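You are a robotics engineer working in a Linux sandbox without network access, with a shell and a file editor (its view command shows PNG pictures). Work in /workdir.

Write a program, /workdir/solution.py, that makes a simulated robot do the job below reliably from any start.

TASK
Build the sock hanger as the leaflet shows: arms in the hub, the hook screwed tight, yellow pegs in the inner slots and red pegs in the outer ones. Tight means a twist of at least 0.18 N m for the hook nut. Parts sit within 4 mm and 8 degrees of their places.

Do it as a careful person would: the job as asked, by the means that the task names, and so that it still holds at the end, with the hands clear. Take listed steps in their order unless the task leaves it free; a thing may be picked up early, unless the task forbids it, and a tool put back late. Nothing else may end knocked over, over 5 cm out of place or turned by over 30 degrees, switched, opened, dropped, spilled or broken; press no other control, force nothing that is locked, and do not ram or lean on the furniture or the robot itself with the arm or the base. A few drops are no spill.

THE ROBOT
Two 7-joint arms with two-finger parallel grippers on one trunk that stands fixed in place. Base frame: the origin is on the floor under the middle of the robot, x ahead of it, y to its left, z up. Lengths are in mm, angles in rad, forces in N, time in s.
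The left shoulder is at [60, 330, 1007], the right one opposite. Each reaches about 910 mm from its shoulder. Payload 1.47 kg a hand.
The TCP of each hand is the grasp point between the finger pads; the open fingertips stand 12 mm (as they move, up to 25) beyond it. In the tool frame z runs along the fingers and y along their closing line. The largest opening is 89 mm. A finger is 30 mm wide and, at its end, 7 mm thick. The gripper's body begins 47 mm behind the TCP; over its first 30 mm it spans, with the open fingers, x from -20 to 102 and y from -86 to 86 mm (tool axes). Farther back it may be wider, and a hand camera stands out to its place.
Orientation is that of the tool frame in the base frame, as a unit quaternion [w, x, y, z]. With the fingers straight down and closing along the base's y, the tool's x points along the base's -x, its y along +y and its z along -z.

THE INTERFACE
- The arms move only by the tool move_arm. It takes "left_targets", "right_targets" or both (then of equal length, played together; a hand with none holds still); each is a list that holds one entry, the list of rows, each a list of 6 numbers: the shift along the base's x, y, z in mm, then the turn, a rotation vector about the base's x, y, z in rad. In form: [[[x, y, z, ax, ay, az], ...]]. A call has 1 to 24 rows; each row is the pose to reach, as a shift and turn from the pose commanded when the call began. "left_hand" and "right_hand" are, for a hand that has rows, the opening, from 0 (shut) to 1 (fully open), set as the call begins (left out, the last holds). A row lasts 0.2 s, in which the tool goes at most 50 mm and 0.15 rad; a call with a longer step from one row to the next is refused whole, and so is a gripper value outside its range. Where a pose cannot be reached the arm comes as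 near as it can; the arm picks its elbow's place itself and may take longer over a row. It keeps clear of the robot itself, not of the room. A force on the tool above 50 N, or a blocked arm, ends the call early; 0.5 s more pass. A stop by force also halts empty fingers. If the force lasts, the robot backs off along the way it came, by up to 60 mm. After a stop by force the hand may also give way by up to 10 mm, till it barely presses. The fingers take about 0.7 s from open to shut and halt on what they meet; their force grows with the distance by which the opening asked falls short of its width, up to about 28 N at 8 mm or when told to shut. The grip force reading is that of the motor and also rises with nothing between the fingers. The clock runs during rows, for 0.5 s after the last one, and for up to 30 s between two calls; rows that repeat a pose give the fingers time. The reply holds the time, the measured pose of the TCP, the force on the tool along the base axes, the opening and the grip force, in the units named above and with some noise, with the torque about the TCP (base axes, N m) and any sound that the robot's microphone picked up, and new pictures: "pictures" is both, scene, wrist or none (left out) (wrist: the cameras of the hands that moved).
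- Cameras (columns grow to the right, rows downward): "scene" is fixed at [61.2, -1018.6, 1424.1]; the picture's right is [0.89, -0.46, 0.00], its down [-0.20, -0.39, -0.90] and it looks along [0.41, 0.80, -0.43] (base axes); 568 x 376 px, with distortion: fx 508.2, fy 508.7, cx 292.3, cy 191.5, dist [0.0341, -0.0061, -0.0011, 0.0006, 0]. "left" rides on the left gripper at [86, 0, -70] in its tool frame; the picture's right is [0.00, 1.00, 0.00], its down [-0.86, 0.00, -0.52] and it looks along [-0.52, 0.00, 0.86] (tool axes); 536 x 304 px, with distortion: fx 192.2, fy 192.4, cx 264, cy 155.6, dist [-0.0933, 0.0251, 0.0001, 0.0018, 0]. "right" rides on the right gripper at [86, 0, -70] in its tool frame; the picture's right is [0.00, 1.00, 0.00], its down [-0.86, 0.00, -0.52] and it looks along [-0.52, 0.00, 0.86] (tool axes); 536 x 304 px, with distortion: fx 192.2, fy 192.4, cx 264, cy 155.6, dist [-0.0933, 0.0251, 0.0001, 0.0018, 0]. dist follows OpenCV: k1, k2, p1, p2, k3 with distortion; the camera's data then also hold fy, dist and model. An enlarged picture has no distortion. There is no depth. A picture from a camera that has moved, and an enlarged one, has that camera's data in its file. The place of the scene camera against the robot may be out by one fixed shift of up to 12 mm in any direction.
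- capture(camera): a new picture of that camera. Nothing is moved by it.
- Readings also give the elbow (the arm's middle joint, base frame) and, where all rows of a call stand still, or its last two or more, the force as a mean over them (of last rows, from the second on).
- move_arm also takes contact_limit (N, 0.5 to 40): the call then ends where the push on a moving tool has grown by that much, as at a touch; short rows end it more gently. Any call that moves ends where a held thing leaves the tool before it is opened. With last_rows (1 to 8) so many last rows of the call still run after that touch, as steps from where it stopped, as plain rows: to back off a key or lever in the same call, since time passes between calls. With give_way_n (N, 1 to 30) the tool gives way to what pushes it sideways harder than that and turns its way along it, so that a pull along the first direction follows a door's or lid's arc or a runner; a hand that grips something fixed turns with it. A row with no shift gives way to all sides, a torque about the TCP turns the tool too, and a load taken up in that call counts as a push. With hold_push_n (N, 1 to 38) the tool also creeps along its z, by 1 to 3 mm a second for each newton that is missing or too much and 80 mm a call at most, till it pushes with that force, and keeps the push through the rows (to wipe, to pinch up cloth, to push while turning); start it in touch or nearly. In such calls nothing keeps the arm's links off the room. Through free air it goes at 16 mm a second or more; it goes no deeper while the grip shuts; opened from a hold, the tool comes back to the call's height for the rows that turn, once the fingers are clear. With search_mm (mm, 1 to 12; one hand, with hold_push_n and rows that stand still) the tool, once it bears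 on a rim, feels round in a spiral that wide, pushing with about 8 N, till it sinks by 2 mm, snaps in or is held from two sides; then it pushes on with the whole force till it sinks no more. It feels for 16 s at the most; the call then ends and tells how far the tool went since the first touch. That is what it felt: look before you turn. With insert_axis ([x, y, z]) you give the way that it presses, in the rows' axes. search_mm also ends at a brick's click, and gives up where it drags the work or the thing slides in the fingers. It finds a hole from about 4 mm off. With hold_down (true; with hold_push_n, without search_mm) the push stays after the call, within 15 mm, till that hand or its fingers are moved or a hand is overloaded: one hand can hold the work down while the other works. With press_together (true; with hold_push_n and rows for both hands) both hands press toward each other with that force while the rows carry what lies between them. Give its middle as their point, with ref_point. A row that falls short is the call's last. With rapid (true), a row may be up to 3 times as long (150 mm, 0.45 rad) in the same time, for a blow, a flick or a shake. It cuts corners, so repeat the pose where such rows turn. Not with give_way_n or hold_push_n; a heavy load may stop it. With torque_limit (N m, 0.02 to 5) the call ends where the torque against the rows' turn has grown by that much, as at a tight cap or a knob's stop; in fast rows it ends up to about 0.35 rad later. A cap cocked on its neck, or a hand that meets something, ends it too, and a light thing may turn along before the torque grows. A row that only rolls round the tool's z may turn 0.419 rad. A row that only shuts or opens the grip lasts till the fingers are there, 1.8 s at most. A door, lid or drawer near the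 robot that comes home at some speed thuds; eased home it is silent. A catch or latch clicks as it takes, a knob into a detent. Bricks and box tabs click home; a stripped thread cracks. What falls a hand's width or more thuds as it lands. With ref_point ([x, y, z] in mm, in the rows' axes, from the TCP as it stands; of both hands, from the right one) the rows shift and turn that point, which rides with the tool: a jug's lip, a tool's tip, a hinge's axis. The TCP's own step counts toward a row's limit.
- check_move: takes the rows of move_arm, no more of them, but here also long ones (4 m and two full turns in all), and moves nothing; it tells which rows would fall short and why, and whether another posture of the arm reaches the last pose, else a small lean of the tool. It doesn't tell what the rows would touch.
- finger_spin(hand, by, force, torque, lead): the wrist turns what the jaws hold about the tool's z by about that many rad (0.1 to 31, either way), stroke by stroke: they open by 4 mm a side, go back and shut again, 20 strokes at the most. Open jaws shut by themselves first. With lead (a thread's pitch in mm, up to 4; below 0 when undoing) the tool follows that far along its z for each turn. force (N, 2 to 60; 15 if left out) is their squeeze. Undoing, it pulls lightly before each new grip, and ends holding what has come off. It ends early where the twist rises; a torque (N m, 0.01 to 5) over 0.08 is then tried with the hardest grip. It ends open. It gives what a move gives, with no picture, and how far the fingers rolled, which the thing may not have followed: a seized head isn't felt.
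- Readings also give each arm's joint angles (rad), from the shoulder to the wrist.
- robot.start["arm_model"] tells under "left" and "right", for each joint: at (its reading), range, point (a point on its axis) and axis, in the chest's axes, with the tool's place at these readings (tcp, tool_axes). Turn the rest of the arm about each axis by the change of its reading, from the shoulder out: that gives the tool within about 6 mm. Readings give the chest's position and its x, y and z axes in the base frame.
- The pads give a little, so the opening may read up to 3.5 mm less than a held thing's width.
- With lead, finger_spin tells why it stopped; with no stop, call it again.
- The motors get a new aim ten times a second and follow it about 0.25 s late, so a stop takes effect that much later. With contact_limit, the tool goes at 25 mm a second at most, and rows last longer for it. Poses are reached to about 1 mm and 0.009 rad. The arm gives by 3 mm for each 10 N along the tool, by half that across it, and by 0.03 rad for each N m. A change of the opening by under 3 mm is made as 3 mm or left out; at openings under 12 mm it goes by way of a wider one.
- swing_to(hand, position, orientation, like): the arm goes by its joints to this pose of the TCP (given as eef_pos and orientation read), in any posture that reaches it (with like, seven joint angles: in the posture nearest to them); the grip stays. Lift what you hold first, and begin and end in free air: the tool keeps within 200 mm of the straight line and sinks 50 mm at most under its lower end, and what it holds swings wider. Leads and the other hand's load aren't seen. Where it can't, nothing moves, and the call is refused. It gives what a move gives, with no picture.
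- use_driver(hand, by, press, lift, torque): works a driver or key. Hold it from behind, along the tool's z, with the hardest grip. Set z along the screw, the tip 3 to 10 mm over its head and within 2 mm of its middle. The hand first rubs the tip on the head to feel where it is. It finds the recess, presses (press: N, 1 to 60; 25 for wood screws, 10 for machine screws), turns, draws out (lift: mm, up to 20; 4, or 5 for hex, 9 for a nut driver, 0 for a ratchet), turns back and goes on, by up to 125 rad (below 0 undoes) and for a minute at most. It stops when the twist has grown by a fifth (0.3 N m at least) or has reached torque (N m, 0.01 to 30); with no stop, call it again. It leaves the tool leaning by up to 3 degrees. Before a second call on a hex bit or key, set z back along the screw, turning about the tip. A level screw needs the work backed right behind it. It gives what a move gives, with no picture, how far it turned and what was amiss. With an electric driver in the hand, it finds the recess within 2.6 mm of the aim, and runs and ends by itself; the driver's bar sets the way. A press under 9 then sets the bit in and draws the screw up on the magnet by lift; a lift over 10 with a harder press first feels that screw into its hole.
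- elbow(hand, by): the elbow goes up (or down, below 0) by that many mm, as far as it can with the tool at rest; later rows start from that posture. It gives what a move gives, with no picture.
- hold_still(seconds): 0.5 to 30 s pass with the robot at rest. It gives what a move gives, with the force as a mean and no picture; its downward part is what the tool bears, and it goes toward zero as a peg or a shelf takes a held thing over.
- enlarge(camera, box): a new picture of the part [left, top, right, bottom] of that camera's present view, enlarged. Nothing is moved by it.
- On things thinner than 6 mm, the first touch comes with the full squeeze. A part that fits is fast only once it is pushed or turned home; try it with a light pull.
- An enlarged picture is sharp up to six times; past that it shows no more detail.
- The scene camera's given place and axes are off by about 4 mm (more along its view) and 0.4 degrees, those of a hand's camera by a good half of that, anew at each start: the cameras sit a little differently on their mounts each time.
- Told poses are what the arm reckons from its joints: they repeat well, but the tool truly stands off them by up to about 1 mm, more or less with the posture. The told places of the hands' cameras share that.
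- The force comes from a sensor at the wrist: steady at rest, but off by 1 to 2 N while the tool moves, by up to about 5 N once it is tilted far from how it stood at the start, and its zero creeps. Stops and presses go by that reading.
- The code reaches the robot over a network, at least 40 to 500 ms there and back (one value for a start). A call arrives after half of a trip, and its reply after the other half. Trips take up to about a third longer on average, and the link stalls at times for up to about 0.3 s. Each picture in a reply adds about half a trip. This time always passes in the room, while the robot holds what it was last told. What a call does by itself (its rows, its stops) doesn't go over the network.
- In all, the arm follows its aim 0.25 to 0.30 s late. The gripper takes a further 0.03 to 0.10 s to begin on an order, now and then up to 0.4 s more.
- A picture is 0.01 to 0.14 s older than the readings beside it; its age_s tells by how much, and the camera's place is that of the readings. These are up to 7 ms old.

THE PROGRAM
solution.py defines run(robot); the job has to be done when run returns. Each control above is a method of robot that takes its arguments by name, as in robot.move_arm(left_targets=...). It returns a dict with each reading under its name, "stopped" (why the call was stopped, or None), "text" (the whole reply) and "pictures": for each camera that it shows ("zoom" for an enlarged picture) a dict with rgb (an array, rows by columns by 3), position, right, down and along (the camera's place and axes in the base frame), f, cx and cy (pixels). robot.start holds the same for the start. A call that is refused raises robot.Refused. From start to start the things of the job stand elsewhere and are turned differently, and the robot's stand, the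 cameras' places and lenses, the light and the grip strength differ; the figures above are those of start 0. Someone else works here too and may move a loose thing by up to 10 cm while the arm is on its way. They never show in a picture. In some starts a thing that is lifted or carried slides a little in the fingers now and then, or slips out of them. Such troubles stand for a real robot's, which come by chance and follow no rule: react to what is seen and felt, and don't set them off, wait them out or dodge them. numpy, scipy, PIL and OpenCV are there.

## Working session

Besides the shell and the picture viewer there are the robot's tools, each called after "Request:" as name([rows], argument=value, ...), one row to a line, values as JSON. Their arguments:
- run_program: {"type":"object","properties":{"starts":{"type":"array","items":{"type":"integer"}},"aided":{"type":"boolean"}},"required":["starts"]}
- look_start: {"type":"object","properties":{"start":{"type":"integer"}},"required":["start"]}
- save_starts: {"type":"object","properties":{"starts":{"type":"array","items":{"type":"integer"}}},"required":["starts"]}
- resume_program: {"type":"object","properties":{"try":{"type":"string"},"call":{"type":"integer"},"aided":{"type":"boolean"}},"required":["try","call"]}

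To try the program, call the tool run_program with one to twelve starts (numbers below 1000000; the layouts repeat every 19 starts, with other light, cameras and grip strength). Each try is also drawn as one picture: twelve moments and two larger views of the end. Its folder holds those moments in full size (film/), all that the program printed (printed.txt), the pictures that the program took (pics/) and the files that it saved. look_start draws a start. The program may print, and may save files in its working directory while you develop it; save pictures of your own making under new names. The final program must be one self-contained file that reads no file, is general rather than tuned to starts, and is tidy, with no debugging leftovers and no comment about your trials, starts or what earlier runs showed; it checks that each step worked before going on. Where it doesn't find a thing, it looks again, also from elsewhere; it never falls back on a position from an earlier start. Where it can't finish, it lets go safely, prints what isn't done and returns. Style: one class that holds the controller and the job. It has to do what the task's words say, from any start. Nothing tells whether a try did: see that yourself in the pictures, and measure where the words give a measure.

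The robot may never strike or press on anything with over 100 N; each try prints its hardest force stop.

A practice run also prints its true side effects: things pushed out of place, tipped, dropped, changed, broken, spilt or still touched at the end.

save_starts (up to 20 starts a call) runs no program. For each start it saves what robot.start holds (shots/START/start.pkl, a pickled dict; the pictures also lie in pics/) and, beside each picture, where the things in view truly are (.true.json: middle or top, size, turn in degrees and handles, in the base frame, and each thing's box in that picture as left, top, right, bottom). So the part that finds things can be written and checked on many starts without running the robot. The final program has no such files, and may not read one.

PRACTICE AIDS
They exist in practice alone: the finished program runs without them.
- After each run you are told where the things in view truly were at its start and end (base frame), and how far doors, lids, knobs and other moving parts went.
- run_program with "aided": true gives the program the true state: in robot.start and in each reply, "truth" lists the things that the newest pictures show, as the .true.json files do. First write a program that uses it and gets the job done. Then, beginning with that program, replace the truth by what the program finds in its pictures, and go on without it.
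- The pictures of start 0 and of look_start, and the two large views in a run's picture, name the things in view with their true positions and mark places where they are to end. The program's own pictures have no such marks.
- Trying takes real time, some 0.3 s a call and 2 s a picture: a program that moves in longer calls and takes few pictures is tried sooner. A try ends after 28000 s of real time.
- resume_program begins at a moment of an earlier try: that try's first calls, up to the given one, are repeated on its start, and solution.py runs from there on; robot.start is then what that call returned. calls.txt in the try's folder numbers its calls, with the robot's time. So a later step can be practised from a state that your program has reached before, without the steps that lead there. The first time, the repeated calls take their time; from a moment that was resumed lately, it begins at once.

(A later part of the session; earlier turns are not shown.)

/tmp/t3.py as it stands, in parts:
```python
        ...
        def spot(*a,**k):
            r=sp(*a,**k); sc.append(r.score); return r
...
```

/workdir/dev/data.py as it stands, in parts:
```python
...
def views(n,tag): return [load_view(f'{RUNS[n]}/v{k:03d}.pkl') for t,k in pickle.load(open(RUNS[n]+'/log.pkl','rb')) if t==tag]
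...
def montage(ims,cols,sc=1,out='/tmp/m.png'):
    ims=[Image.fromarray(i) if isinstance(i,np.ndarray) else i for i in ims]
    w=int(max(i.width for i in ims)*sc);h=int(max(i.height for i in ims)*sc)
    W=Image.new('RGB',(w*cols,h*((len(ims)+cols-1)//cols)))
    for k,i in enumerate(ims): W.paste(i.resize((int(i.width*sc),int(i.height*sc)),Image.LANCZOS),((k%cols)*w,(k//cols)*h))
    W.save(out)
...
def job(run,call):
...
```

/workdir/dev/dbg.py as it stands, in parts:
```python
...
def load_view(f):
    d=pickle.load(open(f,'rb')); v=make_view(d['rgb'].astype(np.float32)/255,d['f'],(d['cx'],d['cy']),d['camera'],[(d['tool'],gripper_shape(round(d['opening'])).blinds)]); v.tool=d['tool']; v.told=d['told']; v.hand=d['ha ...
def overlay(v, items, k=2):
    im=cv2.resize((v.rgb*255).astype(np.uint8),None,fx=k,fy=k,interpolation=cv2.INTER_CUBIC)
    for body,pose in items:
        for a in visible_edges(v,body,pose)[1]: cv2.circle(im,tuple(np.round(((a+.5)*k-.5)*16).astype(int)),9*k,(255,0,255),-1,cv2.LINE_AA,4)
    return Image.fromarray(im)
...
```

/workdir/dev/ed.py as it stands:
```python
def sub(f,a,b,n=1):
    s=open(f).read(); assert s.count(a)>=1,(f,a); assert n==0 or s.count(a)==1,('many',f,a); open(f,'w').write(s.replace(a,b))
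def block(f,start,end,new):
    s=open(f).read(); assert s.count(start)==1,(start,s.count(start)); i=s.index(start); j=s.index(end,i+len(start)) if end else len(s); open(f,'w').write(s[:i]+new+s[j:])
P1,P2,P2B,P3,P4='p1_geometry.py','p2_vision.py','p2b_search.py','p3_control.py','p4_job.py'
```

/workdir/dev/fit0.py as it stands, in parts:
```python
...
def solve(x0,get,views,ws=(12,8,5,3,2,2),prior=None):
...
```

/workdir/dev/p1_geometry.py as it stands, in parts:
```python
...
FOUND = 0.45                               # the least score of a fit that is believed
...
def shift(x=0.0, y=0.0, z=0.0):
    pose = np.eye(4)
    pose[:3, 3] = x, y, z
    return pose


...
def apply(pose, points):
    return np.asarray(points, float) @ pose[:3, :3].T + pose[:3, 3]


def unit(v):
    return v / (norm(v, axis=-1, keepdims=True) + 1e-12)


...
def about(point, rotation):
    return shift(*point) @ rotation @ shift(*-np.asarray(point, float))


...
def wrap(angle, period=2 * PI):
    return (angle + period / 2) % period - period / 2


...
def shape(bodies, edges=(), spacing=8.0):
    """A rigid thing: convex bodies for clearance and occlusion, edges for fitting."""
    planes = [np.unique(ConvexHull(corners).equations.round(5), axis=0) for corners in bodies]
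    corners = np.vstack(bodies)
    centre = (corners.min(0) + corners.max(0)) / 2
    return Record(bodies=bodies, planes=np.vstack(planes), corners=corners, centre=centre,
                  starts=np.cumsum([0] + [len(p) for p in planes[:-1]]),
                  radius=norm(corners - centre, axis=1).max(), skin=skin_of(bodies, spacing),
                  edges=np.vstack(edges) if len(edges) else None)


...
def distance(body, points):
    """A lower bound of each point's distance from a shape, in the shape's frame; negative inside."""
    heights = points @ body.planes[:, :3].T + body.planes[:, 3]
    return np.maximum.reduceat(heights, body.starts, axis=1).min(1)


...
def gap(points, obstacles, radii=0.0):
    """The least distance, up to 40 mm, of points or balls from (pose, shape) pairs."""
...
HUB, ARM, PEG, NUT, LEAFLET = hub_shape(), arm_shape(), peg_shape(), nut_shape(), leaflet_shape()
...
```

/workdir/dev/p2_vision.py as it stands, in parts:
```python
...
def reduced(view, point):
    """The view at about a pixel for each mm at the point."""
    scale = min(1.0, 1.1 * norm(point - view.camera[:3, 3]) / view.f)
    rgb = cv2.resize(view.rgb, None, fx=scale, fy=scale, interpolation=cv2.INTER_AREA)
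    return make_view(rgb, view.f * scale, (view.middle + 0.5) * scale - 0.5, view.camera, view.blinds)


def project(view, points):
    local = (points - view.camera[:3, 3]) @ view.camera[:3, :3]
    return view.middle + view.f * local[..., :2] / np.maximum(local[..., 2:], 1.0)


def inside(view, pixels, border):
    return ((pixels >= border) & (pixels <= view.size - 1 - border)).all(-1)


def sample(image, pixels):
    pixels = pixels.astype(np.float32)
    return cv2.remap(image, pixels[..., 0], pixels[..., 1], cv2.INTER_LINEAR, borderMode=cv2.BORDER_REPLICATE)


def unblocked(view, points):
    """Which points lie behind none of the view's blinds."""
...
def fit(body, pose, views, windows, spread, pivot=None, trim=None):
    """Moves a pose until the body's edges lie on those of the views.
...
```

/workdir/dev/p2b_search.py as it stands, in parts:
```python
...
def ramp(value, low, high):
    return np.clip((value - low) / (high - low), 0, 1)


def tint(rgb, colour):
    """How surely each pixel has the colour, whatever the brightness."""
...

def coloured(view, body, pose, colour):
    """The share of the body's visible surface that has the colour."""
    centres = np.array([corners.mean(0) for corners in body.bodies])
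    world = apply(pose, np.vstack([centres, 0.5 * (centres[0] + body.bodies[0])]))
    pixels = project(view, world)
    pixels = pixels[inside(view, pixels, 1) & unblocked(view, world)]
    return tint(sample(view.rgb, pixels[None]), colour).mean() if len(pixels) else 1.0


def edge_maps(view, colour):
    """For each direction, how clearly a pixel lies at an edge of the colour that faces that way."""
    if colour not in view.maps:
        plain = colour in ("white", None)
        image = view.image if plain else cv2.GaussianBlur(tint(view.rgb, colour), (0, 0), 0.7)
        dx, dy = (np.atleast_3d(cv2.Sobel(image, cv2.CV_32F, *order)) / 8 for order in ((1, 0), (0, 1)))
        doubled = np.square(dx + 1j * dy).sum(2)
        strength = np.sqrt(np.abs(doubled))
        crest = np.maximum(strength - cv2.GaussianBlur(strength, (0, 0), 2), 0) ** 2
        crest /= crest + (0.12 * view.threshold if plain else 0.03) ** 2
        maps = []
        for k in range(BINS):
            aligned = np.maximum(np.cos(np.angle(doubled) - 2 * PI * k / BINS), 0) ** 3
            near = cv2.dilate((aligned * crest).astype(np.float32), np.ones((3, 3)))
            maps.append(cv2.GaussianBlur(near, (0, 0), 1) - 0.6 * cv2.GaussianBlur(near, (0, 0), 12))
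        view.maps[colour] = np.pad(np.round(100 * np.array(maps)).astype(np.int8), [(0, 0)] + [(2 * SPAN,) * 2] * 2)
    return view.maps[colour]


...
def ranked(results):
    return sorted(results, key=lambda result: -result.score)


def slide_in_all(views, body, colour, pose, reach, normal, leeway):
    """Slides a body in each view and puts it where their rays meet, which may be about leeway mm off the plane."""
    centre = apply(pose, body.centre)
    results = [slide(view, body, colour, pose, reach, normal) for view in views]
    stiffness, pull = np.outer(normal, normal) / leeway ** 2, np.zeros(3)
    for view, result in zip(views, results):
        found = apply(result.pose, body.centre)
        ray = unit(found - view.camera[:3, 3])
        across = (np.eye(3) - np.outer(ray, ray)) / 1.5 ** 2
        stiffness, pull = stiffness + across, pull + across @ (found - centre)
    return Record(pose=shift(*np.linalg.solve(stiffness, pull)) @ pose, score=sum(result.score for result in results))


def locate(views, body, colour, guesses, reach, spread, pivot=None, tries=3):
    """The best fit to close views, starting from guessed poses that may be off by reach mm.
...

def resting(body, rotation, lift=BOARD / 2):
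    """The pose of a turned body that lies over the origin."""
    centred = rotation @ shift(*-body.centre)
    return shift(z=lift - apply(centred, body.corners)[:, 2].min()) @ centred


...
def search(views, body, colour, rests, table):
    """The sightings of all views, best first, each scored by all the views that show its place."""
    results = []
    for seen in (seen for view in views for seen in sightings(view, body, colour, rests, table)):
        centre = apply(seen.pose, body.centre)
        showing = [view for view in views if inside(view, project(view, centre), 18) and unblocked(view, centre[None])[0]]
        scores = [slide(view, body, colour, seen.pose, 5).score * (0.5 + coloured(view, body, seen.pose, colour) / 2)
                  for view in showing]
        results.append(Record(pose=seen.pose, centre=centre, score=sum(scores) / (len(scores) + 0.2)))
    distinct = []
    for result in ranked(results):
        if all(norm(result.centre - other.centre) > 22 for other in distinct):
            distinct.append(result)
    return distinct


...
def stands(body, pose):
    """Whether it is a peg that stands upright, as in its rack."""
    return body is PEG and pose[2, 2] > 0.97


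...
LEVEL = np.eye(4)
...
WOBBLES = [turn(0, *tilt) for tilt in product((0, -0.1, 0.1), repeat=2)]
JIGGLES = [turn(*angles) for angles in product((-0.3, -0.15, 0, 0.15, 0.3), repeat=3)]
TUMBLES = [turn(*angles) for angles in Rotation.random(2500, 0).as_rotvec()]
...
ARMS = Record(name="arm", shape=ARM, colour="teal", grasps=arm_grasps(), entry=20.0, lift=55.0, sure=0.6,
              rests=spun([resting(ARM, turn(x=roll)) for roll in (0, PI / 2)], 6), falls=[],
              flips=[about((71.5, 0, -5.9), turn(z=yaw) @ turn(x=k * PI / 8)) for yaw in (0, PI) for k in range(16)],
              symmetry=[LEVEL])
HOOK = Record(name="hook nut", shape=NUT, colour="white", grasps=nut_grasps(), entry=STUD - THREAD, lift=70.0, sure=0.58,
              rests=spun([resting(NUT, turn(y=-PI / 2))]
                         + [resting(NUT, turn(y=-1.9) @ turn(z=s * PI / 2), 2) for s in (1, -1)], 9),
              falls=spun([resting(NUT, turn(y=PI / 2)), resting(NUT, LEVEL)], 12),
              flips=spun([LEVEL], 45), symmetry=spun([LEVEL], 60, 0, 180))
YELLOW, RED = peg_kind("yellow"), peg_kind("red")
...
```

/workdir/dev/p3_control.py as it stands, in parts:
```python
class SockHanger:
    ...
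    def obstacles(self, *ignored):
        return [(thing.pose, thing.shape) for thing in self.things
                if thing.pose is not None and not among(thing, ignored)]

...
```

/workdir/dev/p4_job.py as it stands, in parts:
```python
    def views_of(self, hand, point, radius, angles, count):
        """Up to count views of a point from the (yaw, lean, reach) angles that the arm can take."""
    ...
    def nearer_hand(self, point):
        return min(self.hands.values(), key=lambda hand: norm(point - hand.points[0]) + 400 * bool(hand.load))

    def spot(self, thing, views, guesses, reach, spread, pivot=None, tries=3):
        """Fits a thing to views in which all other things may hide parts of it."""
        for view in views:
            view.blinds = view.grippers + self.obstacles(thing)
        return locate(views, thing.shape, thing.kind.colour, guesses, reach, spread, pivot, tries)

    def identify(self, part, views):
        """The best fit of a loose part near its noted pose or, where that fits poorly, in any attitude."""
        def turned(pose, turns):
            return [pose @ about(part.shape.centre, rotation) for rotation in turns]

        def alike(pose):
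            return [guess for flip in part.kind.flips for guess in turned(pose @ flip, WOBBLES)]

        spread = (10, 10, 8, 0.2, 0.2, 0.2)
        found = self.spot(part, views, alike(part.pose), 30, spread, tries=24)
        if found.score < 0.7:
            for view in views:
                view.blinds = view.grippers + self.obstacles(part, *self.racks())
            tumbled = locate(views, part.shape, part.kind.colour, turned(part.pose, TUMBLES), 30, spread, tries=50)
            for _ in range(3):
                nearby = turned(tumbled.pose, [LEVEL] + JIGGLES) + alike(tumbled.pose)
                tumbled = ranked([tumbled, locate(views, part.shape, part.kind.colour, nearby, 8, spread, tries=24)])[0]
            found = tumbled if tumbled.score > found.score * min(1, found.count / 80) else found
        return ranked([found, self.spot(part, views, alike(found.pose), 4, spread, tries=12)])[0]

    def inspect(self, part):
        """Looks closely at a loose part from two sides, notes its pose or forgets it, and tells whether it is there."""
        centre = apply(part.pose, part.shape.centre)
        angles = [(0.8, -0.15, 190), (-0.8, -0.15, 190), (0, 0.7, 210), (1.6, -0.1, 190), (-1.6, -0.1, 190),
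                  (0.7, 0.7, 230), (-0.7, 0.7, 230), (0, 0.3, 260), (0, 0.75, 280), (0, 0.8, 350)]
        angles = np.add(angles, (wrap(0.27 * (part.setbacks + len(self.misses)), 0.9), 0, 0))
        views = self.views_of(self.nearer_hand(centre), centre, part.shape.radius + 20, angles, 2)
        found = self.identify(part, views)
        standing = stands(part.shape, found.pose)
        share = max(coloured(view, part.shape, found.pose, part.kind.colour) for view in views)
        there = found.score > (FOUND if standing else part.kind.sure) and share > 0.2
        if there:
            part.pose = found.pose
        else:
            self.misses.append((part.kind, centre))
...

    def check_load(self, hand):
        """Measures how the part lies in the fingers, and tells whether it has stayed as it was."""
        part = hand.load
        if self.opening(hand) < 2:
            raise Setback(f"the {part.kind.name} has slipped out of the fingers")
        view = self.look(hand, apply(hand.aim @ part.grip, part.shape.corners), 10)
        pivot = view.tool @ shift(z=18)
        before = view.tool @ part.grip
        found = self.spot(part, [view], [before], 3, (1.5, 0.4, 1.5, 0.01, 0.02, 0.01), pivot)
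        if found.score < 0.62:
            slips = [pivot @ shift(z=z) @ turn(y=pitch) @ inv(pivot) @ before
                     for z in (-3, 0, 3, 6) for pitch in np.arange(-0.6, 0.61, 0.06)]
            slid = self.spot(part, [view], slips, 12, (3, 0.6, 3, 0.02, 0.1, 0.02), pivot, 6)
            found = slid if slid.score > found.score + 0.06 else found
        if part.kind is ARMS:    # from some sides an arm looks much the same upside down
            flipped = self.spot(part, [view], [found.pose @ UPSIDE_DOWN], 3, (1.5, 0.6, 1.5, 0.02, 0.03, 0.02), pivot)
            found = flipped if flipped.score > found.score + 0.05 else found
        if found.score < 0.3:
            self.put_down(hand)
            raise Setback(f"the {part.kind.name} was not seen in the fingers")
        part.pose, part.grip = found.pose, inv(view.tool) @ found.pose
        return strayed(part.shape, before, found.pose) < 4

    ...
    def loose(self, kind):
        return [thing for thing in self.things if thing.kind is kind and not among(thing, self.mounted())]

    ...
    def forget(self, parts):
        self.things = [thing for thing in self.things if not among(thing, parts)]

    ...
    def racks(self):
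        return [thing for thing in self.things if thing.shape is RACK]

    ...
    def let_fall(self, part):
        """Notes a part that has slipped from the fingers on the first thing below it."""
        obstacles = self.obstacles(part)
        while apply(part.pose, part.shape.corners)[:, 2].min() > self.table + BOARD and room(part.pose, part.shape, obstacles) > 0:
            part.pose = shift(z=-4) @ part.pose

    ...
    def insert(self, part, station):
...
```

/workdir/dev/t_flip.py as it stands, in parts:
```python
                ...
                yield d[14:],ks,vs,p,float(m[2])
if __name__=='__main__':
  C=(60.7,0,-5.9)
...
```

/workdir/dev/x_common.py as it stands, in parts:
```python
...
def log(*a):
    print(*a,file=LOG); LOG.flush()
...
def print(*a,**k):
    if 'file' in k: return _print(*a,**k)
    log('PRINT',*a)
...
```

View /tmp/m1.png

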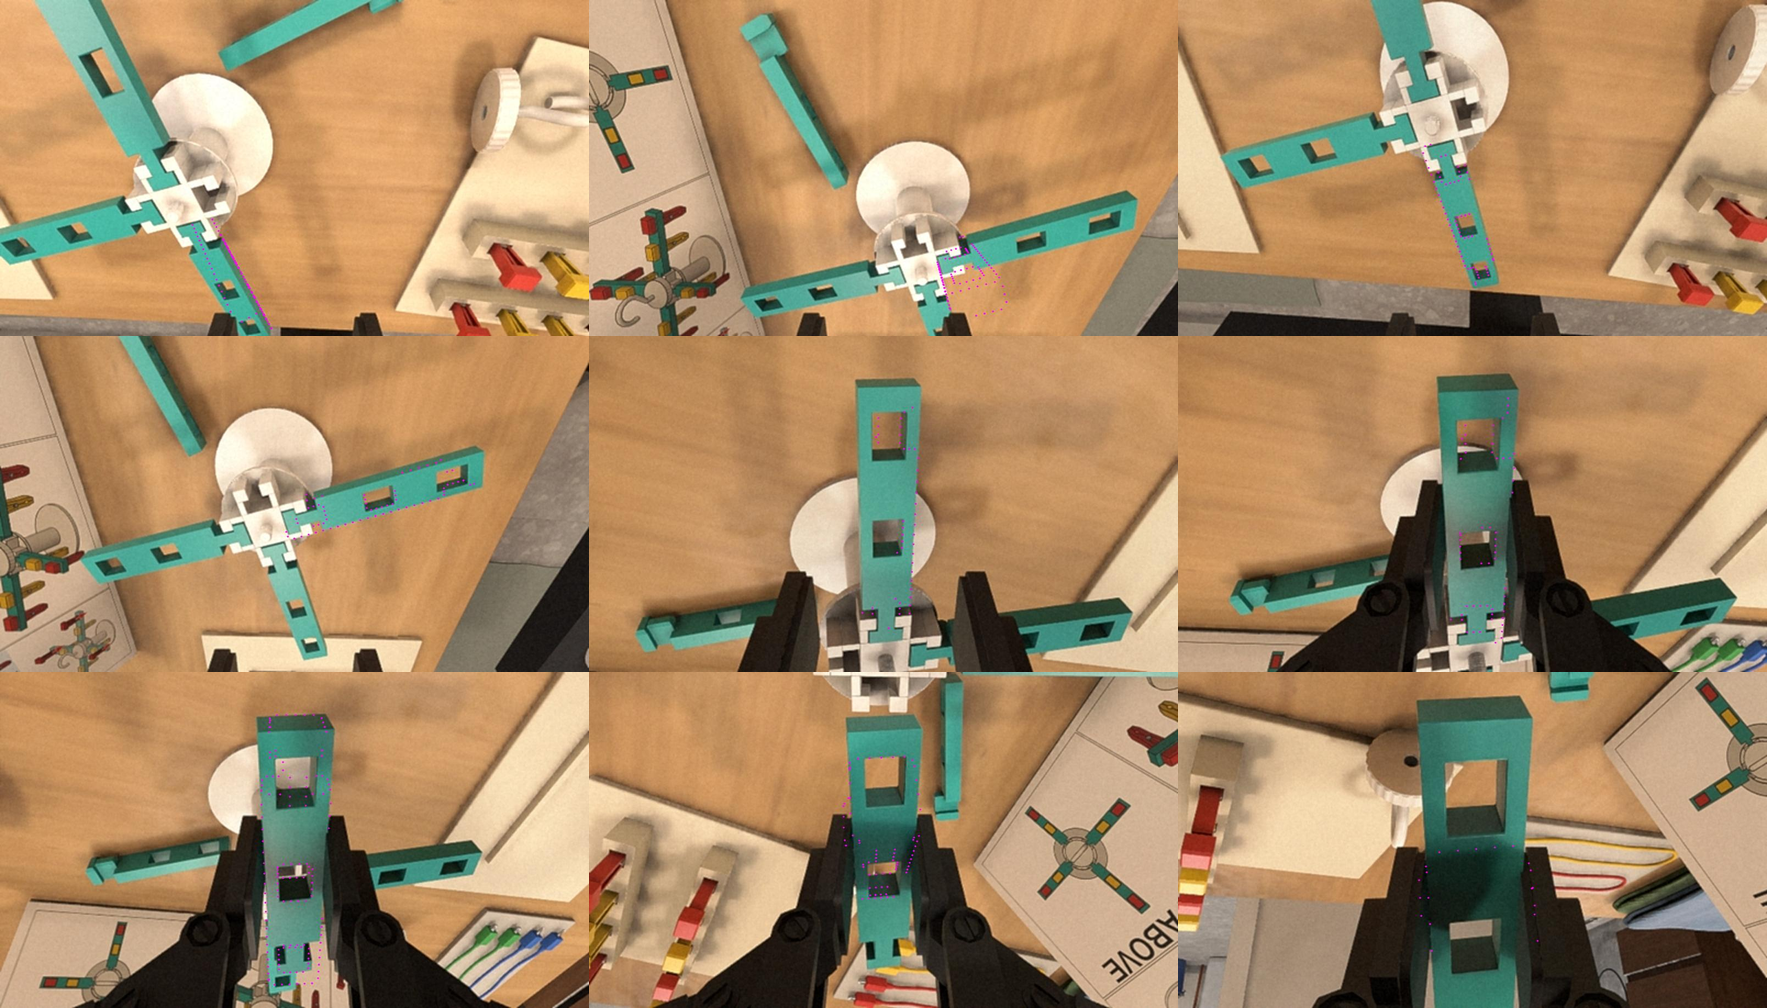

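View /tmp/m.png

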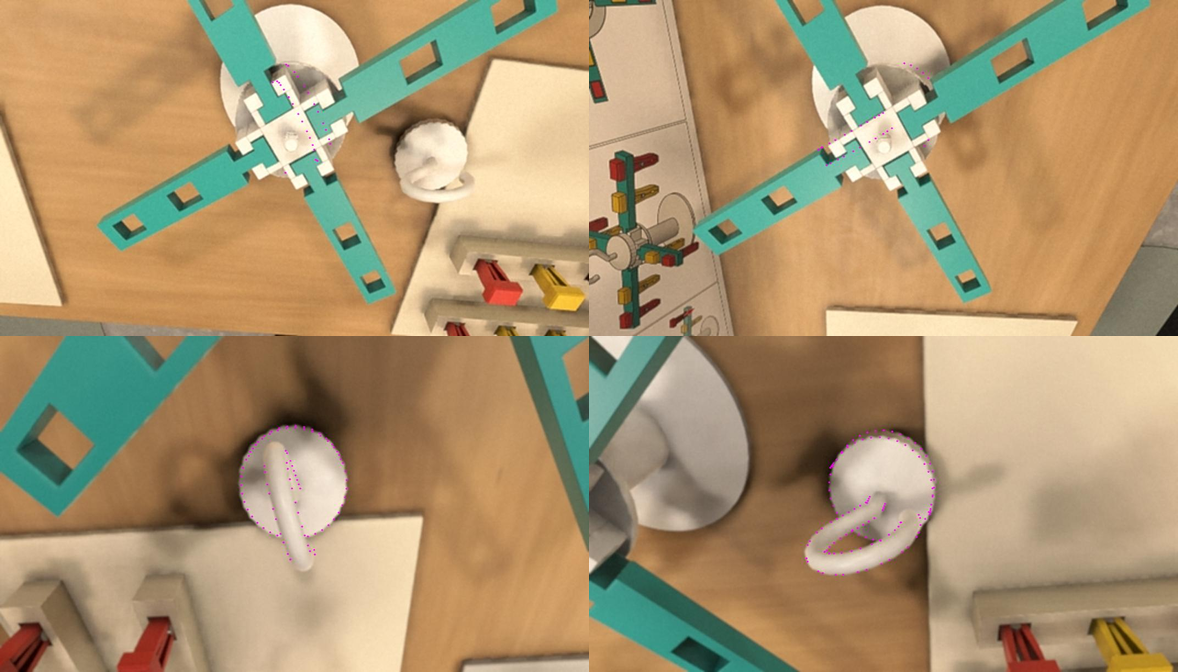

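```bash
cd /workdir; cat > /tmp/st2.py <<'E'
import re,glob,collections,numpy as np
D=collections.defaultdict(list)
for f in sorted(glob.glob('/workdir/runs/02[0-2]_*/log.txt')+glob.glob('/workdir/runs/01[6-9]_*/log.txt')):
    best={}
    for l in open(f):
        m=re.match(r'\s+loc (\S+) (\S+) v\[(.*?)\] s=(\S+) n=(\d+)',l)
        if m:
            k=(m[1],m[2].replace('yellow','peg').replace('red','peg'),m[3]); s,n=float(m[4]),int(m[5])
            if k not in best or s>best[k][0]: best[k]=(s,n)
    for k,v in best.items(): D[k[:2]].append(v)
for k,v in sorted(D.items()):
    v=np.array(v); print(k,len(v),'s',np.percentile(v[:,0],[0,2,10,50]).round(2),'n',np.percentile(v[:,1],[0,2,10,50,100]).round())
E
python /tmp/st2.py; cat dev/data.py; cat dev/dbg.py | head -120; cat dev/x_common.py
```

```text
('<genexpr>', 'None') 31 s [0.51 0.56 0.64 0.65] n [ 649.  705.  748.  753. 1222.]
('audit', 'peg') 22 s [0.76 0.76 0.78 0.83] n [ 63.  64.  70.  90. 106.]
('audit', 'teal') 89 s [0.27 0.36 0.88 0.93] n [144. 155. 259. 276. 319.]
('calibrate', 'white') 39 s [0.7  0.72 0.75 0.85] n [260. 260. 260. 260. 276.]
('check_load', 'peg') 518 s [0.57 0.63 0.67 0.77] n [32. 37. 46. 46. 60.]
('check_load', 'teal') 435 s [0.53 0.55 0.58 0.77] n [ 35.  44. 114. 126. 141.]
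('check_load', 'white') 91 s [0.54 0.61 0.64 0.76] n [ 63.  66.  67.  71. 111.]
('confirm', 'peg') 143 s [0.69 0.73 0.81 0.88] n [29. 33. 39. 44. 54.]
('confirm', 'teal') 79 s [0.49 0.52 0.84 0.91] n [102. 109. 120. 127. 145.]
('confirm', 'white') 18 s [0.66 0.66 0.68 0.73] n [ 82.  82.  82.  84. 100.]
('inspect', 'peg') 178 s [0.33 0.58 0.65 0.76] n [ 85. 108. 113. 120. 198.]
('inspect', 'teal') 88 s [0.22 0.39 0.61 0.89] n [241. 267. 283. 327. 344.]
('inspect', 'white') 55 s [0.15 0.31 0.71 0.82] n [173. 184. 212. 226. 266.]
('seize', 'peg') 323 s [0.11 0.13 0.52 0.78] n [17. 29. 31. 51. 70.]
('seize', 'teal') 209 s [0.24 0.26 0.42 0.85] n [ 53.  90. 116. 130. 155.]
('seize', 'white') 90 s [0.1  0.61 0.67 0.8 ] n [ 50.  52.  55.  84. 279.]
('sight', 'None') 915 s [0.25 0.43 0.66 0.8 ] n [ 42.  50. 168. 316. 539.]
('sight', 'teal') 445 s [0.62 0.73 0.83 0.9 ] n [ 22.  33.  35.  69. 106.]
('view_hanger', 'None') 221 s [0.58 0.61 0.77 0.85] n [ 263.  265.  276. 1185. 1742.]
('view_nut', 'white') 38 s [0.59 0.6  0.64 0.7 ] n [179. 182. 191. 214. 228.]
import sys,pickle,glob,time
sys.path.insert(0,'/workdir')
G={}
for f in ('p1_geometry','p2_vision','p2b_search','p3_control+p4_job','dbg'): exec(compile(''.join(open(f'/workdir/dev/{g}.py').read() for g in f.split('+')),f,'exec'),G)
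globals().update(G)
RUNS={n:(f'/workdir/runs/009_start{n or 19}' if n<10 else f'/workdir/runs/010_start{n}') for n in range(19)}
def views(n,tag): return [load_view(f'{RUNS[n]}/v{k:03d}.pkl') for t,k in pickle.load(open(RUNS[n]+'/log.pkl','rb')) if t==tag]
def truth(n,name): return [t for t in pickle.load(open(RUNS[n]+'/truth.pkl','rb')) if t['name']==name]
def montage(ims,cols,sc=1,out='/tmp/m.png'):
    ims=[Image.fromarray(i) if isinstance(i,np.ndarray) else i for i in ims]
    w=int(max(i.width for i in ims)*sc);h=int(max(i.height for i in ims)*sc)
    W=Image.new('RGB',(w*cols,h*((len(ims)+cols-1)//cols)))
    for k,i in enumerate(ims): W.paste(i.resize((int(i.width*sc),int(i.height*sc)),Image.LANCZOS),((k%cols)*w,(k//cols)*h))
    W.save(out)
def u8(v): return (v.rgb*255).astype(np.uint8)
def job(run,call):
    j=Dev.__new__(Dev); vars(j).update(pickle.load(open(f'/workdir/runs/{run}/state_{call}.pkl','rb')))
    K={k.name:k for k in (ARMS,HOOK,YELLOW,RED,HUBS)}
    for t in j.things:
        if t.kind: t.kind=K[t.kind.name]; t.shape=t.kind.shape
        else: t.shape=LEAFLET if t is j.leaflet else RACK
        vars(t).setdefault('rack',None)
    for s in j.sockets: s.kind=K[s.kind.name]
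    return j


import pickle, time
from PIL import Image
np.set_printoptions(precision=2, suppress=True, linewidth=160)
def dump_view(v):
    return dict(rgb=(v.rgb*255+.5).astype(np.uint8), f=v.f, cx=v.middle[0], cy=v.middle[1], camera=v.camera, told=v.told, tool=v.tool, opening=v.opening, hand=v.hand.name, other=v.grippers[1][0])
def load_view(f):
    d=pickle.load(open(f,'rb')); v=make_view(d['rgb'].astype(np.float32)/255,d['f'],(d['cx'],d['cy']),d['camera'],[(d['tool'],gripper_shape(round(d['opening'])).blinds)]); v.tool=d['tool']; v.told=d['told']; v.hand=d['hand']; v.opening=d['opening']; return v
def overlay(v, items, k=2):
    im=cv2.resize((v.rgb*255).astype(np.uint8),None,fx=k,fy=k,interpolation=cv2.INTER_CUBIC)
    for body,pose in items:
        for a in visible_edges(v,body,pose)[1]: cv2.circle(im,tuple(np.round(((a+.5)*k-.5)*16).astype(int)),9*k,(255,0,255),-1,cv2.LINE_AA,4)
    return Image.fromarray(im)
def ps(M):
    return f"{M[:3,3]} {Rotation.from_matrix(M[:3,:3]).as_euler('ZYX',degrees=True)}"
class Dev(SockHanger):
    n=0
    def look(self,hand,*a,**k):
        v=super().look(hand,*a,**k); v.opening=self.opening(hand)
        self.n+=1; v.n=self.n; pickle.dump(dump_view(v),open(f'v{self.n:03d}.pkl','wb')); return v
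    def truth(self,name): return [t for t in self.robot.start['truth'] if t['name']==name]
import traceback
LOG=open('log.txt','w')
def log(*a):
    print(*a,file=LOG); LOG.flush()
_print=print
def print(*a,**k):
    if 'file' in k: return _print(*a,**k)
    log('PRINT',*a)
    if not str(a[0]).startswith('Setback'): _print(*a)
KINDS={k.name:k for k in (ARMS,HOOK,YELLOW,RED,HUBS)}
_locate=locate
def locate(views,body,colour,guesses,*a,**k):
    t=time.process_time(); r=_locate(views,body,colour,guesses,*a,**k)
    g=min(guesses,key=lambda g:apart(g,r.pose)[0]+60*apart(g,r.pose)[1]); d=between(g,r.pose)
    who=[f.name for f in traceback.extract_stack()[-5:-1] if f.name not in('spot','find_hanger','<genexpr>','identify')][-1]
    log(f'    loc {who} {colour} v{[v.n for v in views]} s={r.score:.2f} n={r.count} d={d[:3].round(1)} {np.degrees(d[3:]).round(1)}')
    for v in views:
        v.items=getattr(v,'items',[])+[(body,r.pose)]; overlay(v,[(body,r.pose)]).save(f'o{v.n:03d}.jpg')
    return r
class XX(Dev):
    calls=0
    def save(self):
        d=dict(vars(self)); d.pop('robot'); d['readings']={k:v for k,v in self.readings.items() if k!='pictures'}; d['wide_views']=[] if self.mounted() else self.wide_views
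        pickle.dump(d,open(f'state_{self.calls}.pkl','wb'))
    def call(self,c,**a):
        self.calls+=1
        r=super().call(c,**a)
        if r.get('stopped'): log('    stop',self.calls,r['stopped'][:100])
        for l in r.get('text','').split('\n'):
            if 'sound' in l or 'heard' in l or 'microphone' in l: log('    SOUND',self.calls,l)
        return r
    @classmethod
    def load(cls,robot,f):
        j=cls.__new__(cls); vars(j).update(pickle.load(open(f,'rb'))); j.robot=robot
        for t in j.things:
            if t.kind: t.kind=KINDS[t.kind.name]; t.shape=t.kind.shape
            else: t.shape=LEAFLET if t is j.leaflet else RACK
            vars(t).setdefault('rack',None)
        for s in j.sockets: s.kind=KINDS[s.kind.name]
        import glob,os
        if not j.wide_views: j.wide_views=pickle.load(open(min(glob.glob(os.path.dirname(f)+'/state_*.pkl'),key=lambda g:-os.path.getsize(g)),'rb'))['wide_views']
        j.misses=[(KINDS[k.name],c) for k,c in j.misses]
        return j
    def st(self,hand,tag=''):
        r=self.readings; n=hand.name
        log(tag,ps(self.pose(hand)),'F',r[n+'_contact_force'],'T',r[n+'_wrist_torque'],'w',r[n+'_gripper_width'],'q7',r[n+'_joint angles'][6])
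    def plan(self,part):
        t=time.process_time(); p=super().plan(part)
        log('  plan',part.kind.name,p and [(s.hand.name,s.grasp.pose[:3,3].round().tolist(),s.grasp.pose[:3,2].round(1).tolist(),round(float(s.cost),1),round(float(getattr(s,'crowding',0)),1)) for s in p],f'{time.process_time()-t:.1f}s call {self.calls}'); return p
    def next_step(self):
        self.save(); log('STEP call',self.calls,'t',self.readings['clock'],'mounted',len(self.mounted()),'hub',ps(self.hub.pose)); super().next_step()
    def take_stock(self):
        if self.calls and not getattr(self,'resumed',0): self.save(); log('STOCK call',self.calls)
        if getattr(self,'resumed',0)==1: self.resumed=0; return
        self.resumed=0
        super().take_stock()
    def survey(self):
        t=time.process_time(); super().survey()
        log('SURVEY',f'{time.process_time()-t:.0f}s table {self.table:.1f}',[(t.kind.name[:3],*apply(t.pose,t.shape.centre).round().astype(int).tolist()) for t in self.things if t.kind and not among(t,self.mounted())])
    def calibrate(self,hand):
        super().calibrate(hand); log('calib',hand.name,ps(hand.trim))
    def move_hanger(self,g):
        log('better place',None if g is None else ps(g),self.awkwardness(self.hub.pose[None,:2,3])); super().move_hanger(g); log('  hub now',ps(self.hub.pose))
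    def enters(self,hand,pose):
        part=hand.load; ok=super().enters(hand,pose); log('  enters',ok,'dz',round((part.pose-pose)[2,3],1),self.force(hand)); return ok
    def note_mounted(self,part):
        ok=super().note_mounted(part)
        if ok:
            s=[s for s in self.sockets if s.part is part][0]; log('  MOUNTED',part.kind.name,ps(inv(s.holder.pose@s.place)@part.pose))
        return ok
    def press(self,hand,push,zero):
        if push==0: self.st(hand,'  stroke end')
        c=self.calls; super().press(hand,push,zero)
        if push>20: self.st(hand,f'  pressed {self.calls-c}')
    def prove_twist(self,*a):
        c=self.calls; t=super().prove_twist(*a); log('  TWIST',round(t,2),self.calls-c); return t
    def view_nut(self):
        h=super().view_nut(); log('  nut height',round(h,2),'rel yaw',round(np.degrees(wrap(heading(self.stud.part.pose[:3,0])-heading(self.hub.pose[:3,0]))),1)); return h
    def drop(self,hand,where):
        if not INJECT or not hand.load or self.opening(hand)<2: return
        rng=self.__dict__.setdefault('rng',np.random.default_rng(INJECT[2]+int(abs(self.hub.pose[0,3])*10)))
        if self.__dict__.setdefault('drops',0)>=INJECT[1] or rng.random()>INJECT[0]*{'arm':1.5,'hook nut':3.5}.get(hand.load.kind.name,1): return
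        self.drops+=1
        if where=='way':
            goal=hand.aim.copy(); goal[:2,3]+=rng.uniform(.3,1)*(self.hub.pose[:2,3]-goal[:2,3]); goal[2,3]=max(goal[2,3],self.table+(215 if hand.load.shape is PEG else 180))
            if not self.travel(hand,goal,optional=True): return
        log('PRINT INJECTED DROP',hand.load.kind.name,where,ps(hand.load.pose))
        self.grip(hand,70); self.grip(hand,0)
    def take(self,part,station):
        super().take(part,station); self.drop(station.hand,'source'); self.drop(station.hand,'way')
    def lower(self,hand,pose,height,**k):
        if height==hand.load.kind.entry+14:
            self.drop(hand,'hover')
            if self.opening(hand)<2: return False
        return super().lower(hand,pose,height,**k)
    def enters(self,hand,pose):
        part=hand.load; ok=super().enters(hand,pose); log('  enters',ok,'dz',round((part.pose-pose)[2,3],1),self.force(hand)); return ok
INJECT=None
def run(robot):
    if RESUME:
        j=XX.load(robot,RESUME); j.resumed=RESUME_MODE
    else: j=XX(robot)
    j.build()
RESUME=None
```

```bash
cd /workdir/dev; cat ed.py; cat > /tmp/e1.py <<'E'
from ed import *
block(P2B,'def locate(','def resting(','''def locate(views, body, colour, guesses, reach, spread, pivot=None, tries=3, trust=None):
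    """The best fit to close views, starting from guessed poses that may be off by reach mm.

    Without a pivot the guesses slide over the table; with one they are of a held part and slide across the view.
    trust gives a weight for a result's score.
    """
    def best(results, count):
        results = ranked(results)[:8 * count + 8]
        for result in results if trust else ():
            result.score *= trust(result)
        return ranked(results)[:count]

    centre = apply(guesses[0], body.centre)
    small = [reduced(view, centre) for view in views]
    normal = Z if pivot is None else unit(centre - views[0].camera[:3, 3])
    slid = best([slide_in_all(small, body, colour, guess, reach, normal, spread[2]) for guess in guesses], tries)
    rough = [fit(body, guess, small, (5, 3.5, 2.5, 2), spread, pivot) for guess in guesses[:1] + [s.pose for s in slid]]
    return best([fit(body, result.pose, views, (5, 3, 2, 2), spread, pivot) for result in rough], 1)[0]


''')
sub(P2B,'''    return Record(pose=shift(*np.linalg.solve(stiffness, pull)) @ pose, score=sum(result.score for result in results))''',
'''    return Record(pose=shift(*np.linalg.solve(stiffness, pull)) @ pose, score=sum(result.score for result in results),
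                  count=sum(result.count for result in results))''')
block(P2B,'def coloured(','def edge_maps(','''def coloured(views, body, pose, colour):
    """The share of the body that has the colour, where the views show it."""
    world, tints = apply(pose, body.core), []
    for view in views:
        pixels = project(view, world)
        tints += list(tint(sample(view.rgb, pixels[None]), colour)[0, inside(view, pixels, 1) & unblocked(view, world)])
    return np.mean(tints) if tints else 1.0


''')
sub(P2B,'coloured(view, body, seen.pose, colour)','coloured([view], body, seen.pose, colour)')
sub(P1,'''    return Record(bodies=bodies, planes=np.vstack(planes), corners=corners, centre=centre,
''','''    core = np.vstack([(3 * body.mean(0) + 2 * body[::1 + len(body) // 16]) / 5 for body in bodies])
    return Record(bodies=bodies, planes=np.vstack(planes), corners=corners, centre=centre, core=core,
''')
E
cp -r /workdir/dev /tmp/dev_bak6; PYTHONPATH=. python /tmp/e1.py; python - <<'E'
import sys; sys.path.insert(0,'/workdir/dev')
from data import *
for b in (ARM,PEG,NUT,HUB): print(len(b.core),len(b.edges),np.percentile(distance(b,b.core),[0,50,100]))
E
```

```text
def sub(f,a,b,n=1):
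    s=open(f).read(); assert s.count(a)>=1,(f,a); assert n==0 or s.count(a)==1,('many',f,a); open(f,'w').write(s.replace(a,b))
def block(f,start,end,new):
    s=open(f).read(); assert s.count(start)==1,(start,s.count(start)); i=s.index(start); j=s.index(end,i+len(start)) if end else len(s); open(f,'w').write(s[:i]+new+s[j:])
P1,P2,P2B,P3,P4='p1_geometry.py','p2_vision.py','p2b_search.py','p3_control.py','p4_job.py'
56 239 [-3.54 -2.76 -1.4 ]
32 138 [-3.86 -3.33 -3.33]
159 160 [-6.38 -2.08 -2.08]
182 340 [-8.83 -2.13 -1.12]
```

```bash
cd /workdir/dev; ls -t | head -40; ls -t /tmp/*.py | head -20; grep -n "coloured(" p*.py
```

```text
p1_geometry.py
p2b_search.py
x_common.py
p3_control.py
p4_job.py
data.py
p2_vision.py
t_nut.py
t_sw.py
t_flip2.py
t_flip.py
ed.py
t_peg.py
om.py
p5_run.py
dbg.py
t_leaf.py
x4.py
x3.py
x2.py
x1.py
t_detect.py
dims.py
e5.py
show.py
truth.pkl
e4.py
e3.py
fit0.py
e2.py
kin.py
mont.py
e1.py
lib0.py
/tmp/e1.py
/tmp/st2.py
/tmp/e6.py
/tmp/t3.py
/tmp/e5.py
/tmp/t8.py
/tmp/t7.py
/tmp/e4.py
/tmp/t6.py
/tmp/e3.py
/tmp/t5.py
/tmp/t4.py
/tmp/e2.py
/tmp/st.py
/tmp/t2.py
/tmp/t1.py
/tmp/t.py
/tmp/g.py
/tmp/a.py
/tmp/h.py
p2b_search.py:22:def coloured(views, body, pose, colour):
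p2b_search.py:156:        scores = [slide(view, body, colour, seen.pose, 5).score * (0.5 + coloured([view], body, seen.pose, colour) / 2)
p4_job.py:51:        share = max(coloured(view, part.shape, found.pose, part.kind.colour) for view in views)
p4_job.py:147:            share = max(coloured(view, kind.shape, found.pose, kind.colour) for view in views)
```

```bash
cd /workdir/dev; cat > /tmp/e2.py <<'E'
from ed import *
sub(P1,'''    core = np.vstack([(3 * body.mean(0) + 2 * body[::1 + len(body) // 16]) / 5 for body in bodies])
''','''    core = np.vstack([body.mean(0) for body in bodies] + [(bodies[0].mean(0) + bodies[0]) / 2])
''')
block(P4,'    def spot(self','    def check_load(','''    def spot(self, thing, views, guesses, reach, spread, pivot=None, tries=3):
        """Fits a thing to views in which all other things may hide parts of it."""
        for view in views:
            view.blinds = view.grippers + self.obstacles(thing)
        return locate(views, thing.shape, thing.kind.colour, guesses, reach, spread, pivot, tries)

    def identify(self, part, views):
        """The best fit of a loose part near its noted pose or, where that fits poorly, in any attitude."""
        body, colour, solids = part.shape, part.kind.colour, self.obstacles(part, *self.racks())

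        def trust(found):
            """Enough of the part has to show, in its colour, neither under the table nor within another thing."""
            shown = min(1, found.count / len(body.edges) / 0.6)
            share = ramp(coloured(views, body, found.pose, colour), 0, 0.5)
            over_table = ramp(apply(found.pose, body.corners)[:, 2].min() - self.table, -14, -4)
            return shown * share * over_table * ramp(gap(apply(found.pose, body.core), solids), -4, 0)

        def best_of(guesses, reach, tries):
            return locate(views, body, colour, guesses, reach, (10, 10, 8, 0.2, 0.2, 0.2), None, tries, trust)

        def turned(pose, turns):
            return [pose @ about(body.centre, rotation) for rotation in turns]

        def alike(pose):
            return [guess for flip in part.kind.flips for guess in turned(pose @ flip, WOBBLES)]

        for view in views:
            view.blinds = view.grippers + self.obstacles(part)
        found = best_of(alike(part.pose), 30, 24)
        if found.score >= 0.7:
            return ranked([found, best_of(alike(found.pose), 4, 12)])[0]
        for view in views:
            view.blinds = view.grippers + solids
        found = ranked([found, best_of(turned(part.pose, TUMBLES), 45, 50)])[0]
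        for _ in range(3):
            found = ranked([found, best_of(turned(found.pose, [LEVEL] + JIGGLES) + alike(found.pose), 8, 24)])[0]
        return found

    def inspect(self, part):
        """Looks closely at a loose part from two sides, notes its pose or forgets it, and tells whether it is there."""
        centre = apply(part.pose, part.shape.centre)
        angles = [(0.8, -0.15, 190), (-0.8, -0.15, 190), (0, 0.7, 210), (1.6, -0.1, 190), (-1.6, -0.1, 190),
                  (0.7, 0.7, 230), (-0.7, 0.7, 230), (0, 0.3, 260), (0, 0.75, 280), (0, 0.8, 350)]
        angles = np.add(angles, (wrap(0.27 * (part.setbacks + len(self.misses)), 0.9), 0, 0))
        found = self.identify(part, self.views_of(self.nearer_hand(centre), centre, part.shape.radius + 20, angles, 2))
        standing = stands(part.shape, found.pose)
        there = found.score > (FOUND if standing else part.kind.sure)
        if there:
            part.pose = found.pose
        else:
            self.misses.append((part.kind, centre))
            self.forget([part])
        if not (there and standing):
            self.forget([part.rack])
        part.rack = None
        return there

''')
sub(P4,'''            share = max(coloured(view, kind.shape, found.pose, kind.colour) for view in views)
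''','''            share = coloured(views, kind.shape, found.pose, kind.colour)
''')
sub('x_common.py',"'<genexpr>','identify')","'<genexpr>','identify','best_of')")
sub('x_common.py',"extract_stack()[-5:-1]","extract_stack()[-6:-1]")
E
PYTHONPATH=. python /tmp/e2.py; cd /workdir; (time python /tmp/t3.py 024_start33 024_start35 024_start49 024_start47) > /tmp/a.txt 2>&1 & (cd /workdir; python /tmp/t3.py 024_start36 024_start38 023_start39 023_start47) > /tmp/b.txt 2>&1; wait; cat /tmp/a.txt /tmp/b.txt
```

```text
Still running in the background as job /tmp/bash_jobs.1000/cfc8745a9902 (pid 6255).
```

```bash
ls /tmp/bash_jobs.1000/cfc8745a9902; cat /tmp/bash_jobs.1000/cfc8745a9902/rc 2>/dev/null; cat /tmp/a.txt /tmp/b.txt; ps aux | grep t3.py | head -5
```

```text
pid
rc
stderr
stdout
waiter
0
024_start33 t23:0.94>0.94 t34:0.94>0.94 t41:0.42>0.95 t56:0.93>0.93 t69:0.97>0.72 t80:0.12>0.00X t95:0.88>0.43X t103:0.59>0.47X t120:0.64>0.90 t124:0.77>0.62 16.9s
024_start35 t26:0.92>0.92 t32:0.16>0.84 t47:0.81>0.81 t58:0.90>0.90 t65:0.46>0.88 t78:0.87>0.87 t89:0.85>0.85 t100:0.88>0.88 t107:0.29>0.00X t122:0.61>0.86 t128:0.84>0.84 t140:0.60>0.63 t142:0.67>0.55X t176:0.67>0.63 t181:0.90>0.90 t188:0.17>0.72 t201:0.87>0.87 t222:0.91>0.91 t233:0.39>0.00X 14.5s
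024_start49 t26:0.86>0.86 t33:0.54>0.53X t48:0.86>0.86 t63:0.88>0.88 t74:0.91>0.91 t81:0.33>0.00X t94:0.87>0.87 t105:0.86>0.86 w118:0.73>0.73 w125:0.65>0.29X w127:0.67>0.67 w135:0.59>0.59 w142:0.53>0.70 w157:0.58>0.58X w174:0.42>0.38X w189:0.28>0.31X w206:0.32>0.30X w223:0.32>0.30X w238:0.56>0.56X w255:0.48>0.35X w272:0.34>0.30X w287:0.31>0.31X 11.6s
024_start47 t24:0.92>0.92 t35:0.90>0.90 t43:0.92>0.00X t45:0.90>0.90 t56:0.92>0.92 t63:0.33>0.00X t78:0.92>0.92 t93:0.89>0.89 t101:0.67>0.00X t103:0.70>0.84 t108:0.82>0.82 w127:0.76>0.76 w134:0.35>0.19X w147:0.62>0.62 w155:0.60>0.60 w162:0.59>0.39X w164:0.51>0.35X w181:0.85>0.85 y201:0.76>0.76 y212:0.69>0.69 y223:0.77>0.77 y244:0.79>0.79 1.7s

real	9m44.994s
user	9m41.382s
sys	0m0.599s
024_start36 t23:0.88>0.88 t29:0.15>0.91 t44:0.94>0.94 t55:0.91>0.91 t62:0.43>0.46X t75:0.86>0.86 t90:0.91>0.91 t101:0.85>0.85 w114:0.79>0.79 w121:0.59>0.29X w123:0.58>0.58X w130:0.52>0.51X w145:0.60>0.60 w152:0.53>0.42X w167:0.64>0.64 y183:0.78>0.78 y194:0.80>0.80 y205:0.74>0.74 y216:0.82>0.82 r229:0.72>0.72 r240:0.73>0.73 r251:0.79>0.79 1.6s
024_start38 t27:0.83>0.83 t34:0.34>0.00X t53:0.68>0.77 t56:0.87>0.87 t63:0.82>0.82 t75:0.71>0.00X t80:0.85>0.85 t116:0.81>0.35X t127:0.65>0.72 t131:0.51>0.80 t146:0.78>0.78 t161:0.90>0.90 w174:0.86>0.86 w181:0.34>0.00X w196:0.59>0.59 w203:0.44>0.00X w218:0.42>0.35X w233:0.72>0.72 y253:0.76>0.76 y264:0.79>0.79 y275:0.82>0.82 y286:0.78>0.78 1.7s
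023_start39 t23:0.89>0.89 t34:0.90>0.90 t54:0.92>0.92 t65:0.88>0.88 t76:0.90>0.90 w89:0.77>0.77 y109:0.83>0.83 y120:0.82>0.82 y138:0.87>0.87 y149:0.72>0.74 y160:0.87>0.87 r171:0.71>0.71 r191:0.80>0.80 r201:0.74>0.74 r212:0.80>0.80 r223:0.81>0.81 1.6s
023_start47 t24:0.95>0.95 t35:0.92>0.92 t46:0.95>0.95 t57:0.92>0.92 w70:0.75>0.75 y90:0.75>0.75 y101:0.69>0.69 y112:0.77>0.77 y132:0.43>0.62!tilt0.85@[535, -281, 804] y147:0.55>0.72!tilt0.85@[535, -281, 804] y164:0.47>0.64!tilt0.87@[536, -280, 803] y169:0.76>0.76 y180:0.50>0.71!tilt0.85@[535, -281, 804] y185:0.48>0.70!tilt0.85@[535, -281, 804] y190:0.42>0.73!tilt0.85@[535, -280, 804] y207:0.42>0.38X y222:0.47>0.78!tilt0.86@[536, -282, 803] y227:0.46>0.74!tilt0.85@[535, -280, 804] y232:0.50>0.69!tilt0.85@[535, -280, 803] y237:0.50>0.70!tilt0.85@[535, -281, 804] y242:0.49>0.70!tilt0.85@[535, -281, 804] y248:0.38>0.66!tilt0.85@[535, -280, 804] 10.7s
agent     6517  0.0  0.0   4320  2620 ?        S    02:52   0:00 grep t3.py
```

```bash
cd /workdir; cat > /tmp/t9.py <<'E'
import sys,re,os; sys.path.insert(0,'/workdir/dev')
from data import *
# replay chosen inspects: args like 024_start33:95
KC={'teal':ARMS,'white':HOOK,'yellow':YELLOW,'red':RED}
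def setup(run,first):
    R=f'/workdir/runs/{run}/'
    for l in open(R+'log.txt'):
        m=re.match(r'(STEP|STOCK) call (\d+)',l)
        if m: mode,call=m[1],int(m[2])
        m=re.match(r'\s+loc inspect (\S+) v\[(.*?)\] s=(\S+)',l)
        if m and m[2].split(',')[0]==first: break
    j=job(run,call); vs=[load_view(R+f'v{int(n):03d}.pkl') for n in m[2].split(',')]
    for v in vs: v.grippers=list(v.blinds)
    if mode=='STOCK':
        h=[h for h in j.hands.values() if h.load][0]; part=h.load; h.load=None; j.let_fall(part)
    else:
        part=min(j.loose(KC[m[1]]),key=lambda p:sum(norm(project(v,apply(p.pose,p.shape.centre))-v.size/2)/v.size[1] for v in vs))
    return j,part,vs,mode
if __name__=='__main__':
    ims=[]
    for a in sys.argv[2:]:
        run,first=a.split(':'); j,part,vs,mode=setup(run,first); t=time.time()
        f=j.identify(part,vs); b=part.shape
        print(a,mode,f's={f.score:.2f} n={f.count} col={coloured(vs,b,f.pose,part.kind.colour):.2f} low={apply(f.pose,b.corners)[:,2].min()-j.table:.1f} gap={gap(apply(f.pose,b.core),j.obstacles(part,*j.racks())):.1f}',apply(f.pose,b.centre).round(),'guess',apply(part.pose,b.centre).round(),f'{time.time()-t:.0f}s',flush=True)
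        for v in vs:
            im=np.array(overlay(v,[(b,f.pose)],2)); cv2.putText(im,a[9:],(10,40),0,1.3,(0,0,255),3); ims.append(im)
    montage(ims,4,0.42,sys.argv[1])
E
python /tmp/t9.py /tmp/m1.png 024_start35:140 024_start35:142 024_start35:176 024_start47:43 024_start47:101 024_start38:75 024_start38:116 024_start33:95 > /tmp/a.txt 2>&1 &
python /tmp/t9.py /tmp/m2.png 024_start49:125 024_start49:157 024_start49:238 024_start47:162 024_start36:121 024_start36:123 024_start36:130 024_start38:196 > /tmp/b.txt 2>&1; wait; cat /tmp/a.txt /tmp/b.txt
```

```text
024_start35:140 STOCK s=0.49 n=247 col=0.62 low=100.4 gap=6.8 [491. 121. 860.] guess [553.  83. 850.] 19s
024_start35:142 STEP s=0.55 n=311 col=0.61 low=103.7 gap=7.7 [468. 126. 859.] guess [510. 126. 875.] 19s
024_start35:176 STEP s=0.63 n=213 col=0.96 low=5.2 gap=40.0 [424. 162. 807.] guess [459. 127. 840.] 15s
024_start47:43 STOCK s=0.92 n=329 col=0.79 low=85.3 gap=1.8 [511.  88. 838.] guess [512.  88. 849.] 3s
024_start47:101 STOCK s=0.84 n=311 col=0.79 low=7.5 gap=8.2 [529. -78. 758.] guess [539. -56. 833.] 16s
024_start38:75 STOCK s=0.76 n=212 col=0.68 low=-0.9 gap=3.2 [465. 119. 798.] guess [465. 149. 850.] 16s
024_start38:116 STEP s=0.35 n=157 col=0.71 low=-3.5 gap=3.0 [473.  98. 780.] guess [458. 126. 776.] 16s
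024_start33:95 STEP s=0.43 n=148 col=0.91 low=11.6 gap=4.9 [513. 310. 803.] guess [515. 332. 755.] 17s
024_start49:125 STOCK s=0.65 n=230 col=1.00 low=0.2 gap=14.8 [522. -12. 786.] guess [551.   9. 792.] 14s
024_start49:157 STEP s=0.58 n=200 col=1.00 low=1.1 gap=35.2 [522.   0. 785.] guess [522.  -6. 785.] 14s
024_start49:238 STEP s=0.56 n=211 col=1.00 low=0.6 gap=34.1 [521.   0. 785.] guess [522.  -7. 785.] 14s
024_start47:162 STOCK s=0.40 n=186 col=0.67 low=150.4 gap=38.9 [623. 128. 927.] guess [599. 107. 895.] 15s
024_start36:121 STOCK s=0.59 n=220 col=1.00 low=7.7 gap=40.0 [639.   7. 790.] guess [627.  12. 791.] 12s
024_start36:123 STEP s=0.58 n=227 col=1.00 low=7.2 gap=40.0 [639.   8. 790.] guess [639.   7. 790.] 12s
024_start36:130 STOCK s=0.38 n=188 col=0.54 low=116.2 gap=14.1 [655. 232. 897.] guess [627. 261. 896.] 16s
024_start38:196 STEP s=0.59 n=224 col=1.00 low=-0.4 gap=40.0 [ 729. -114.  781.] guess [ 727. -114.  786.] 12s
```

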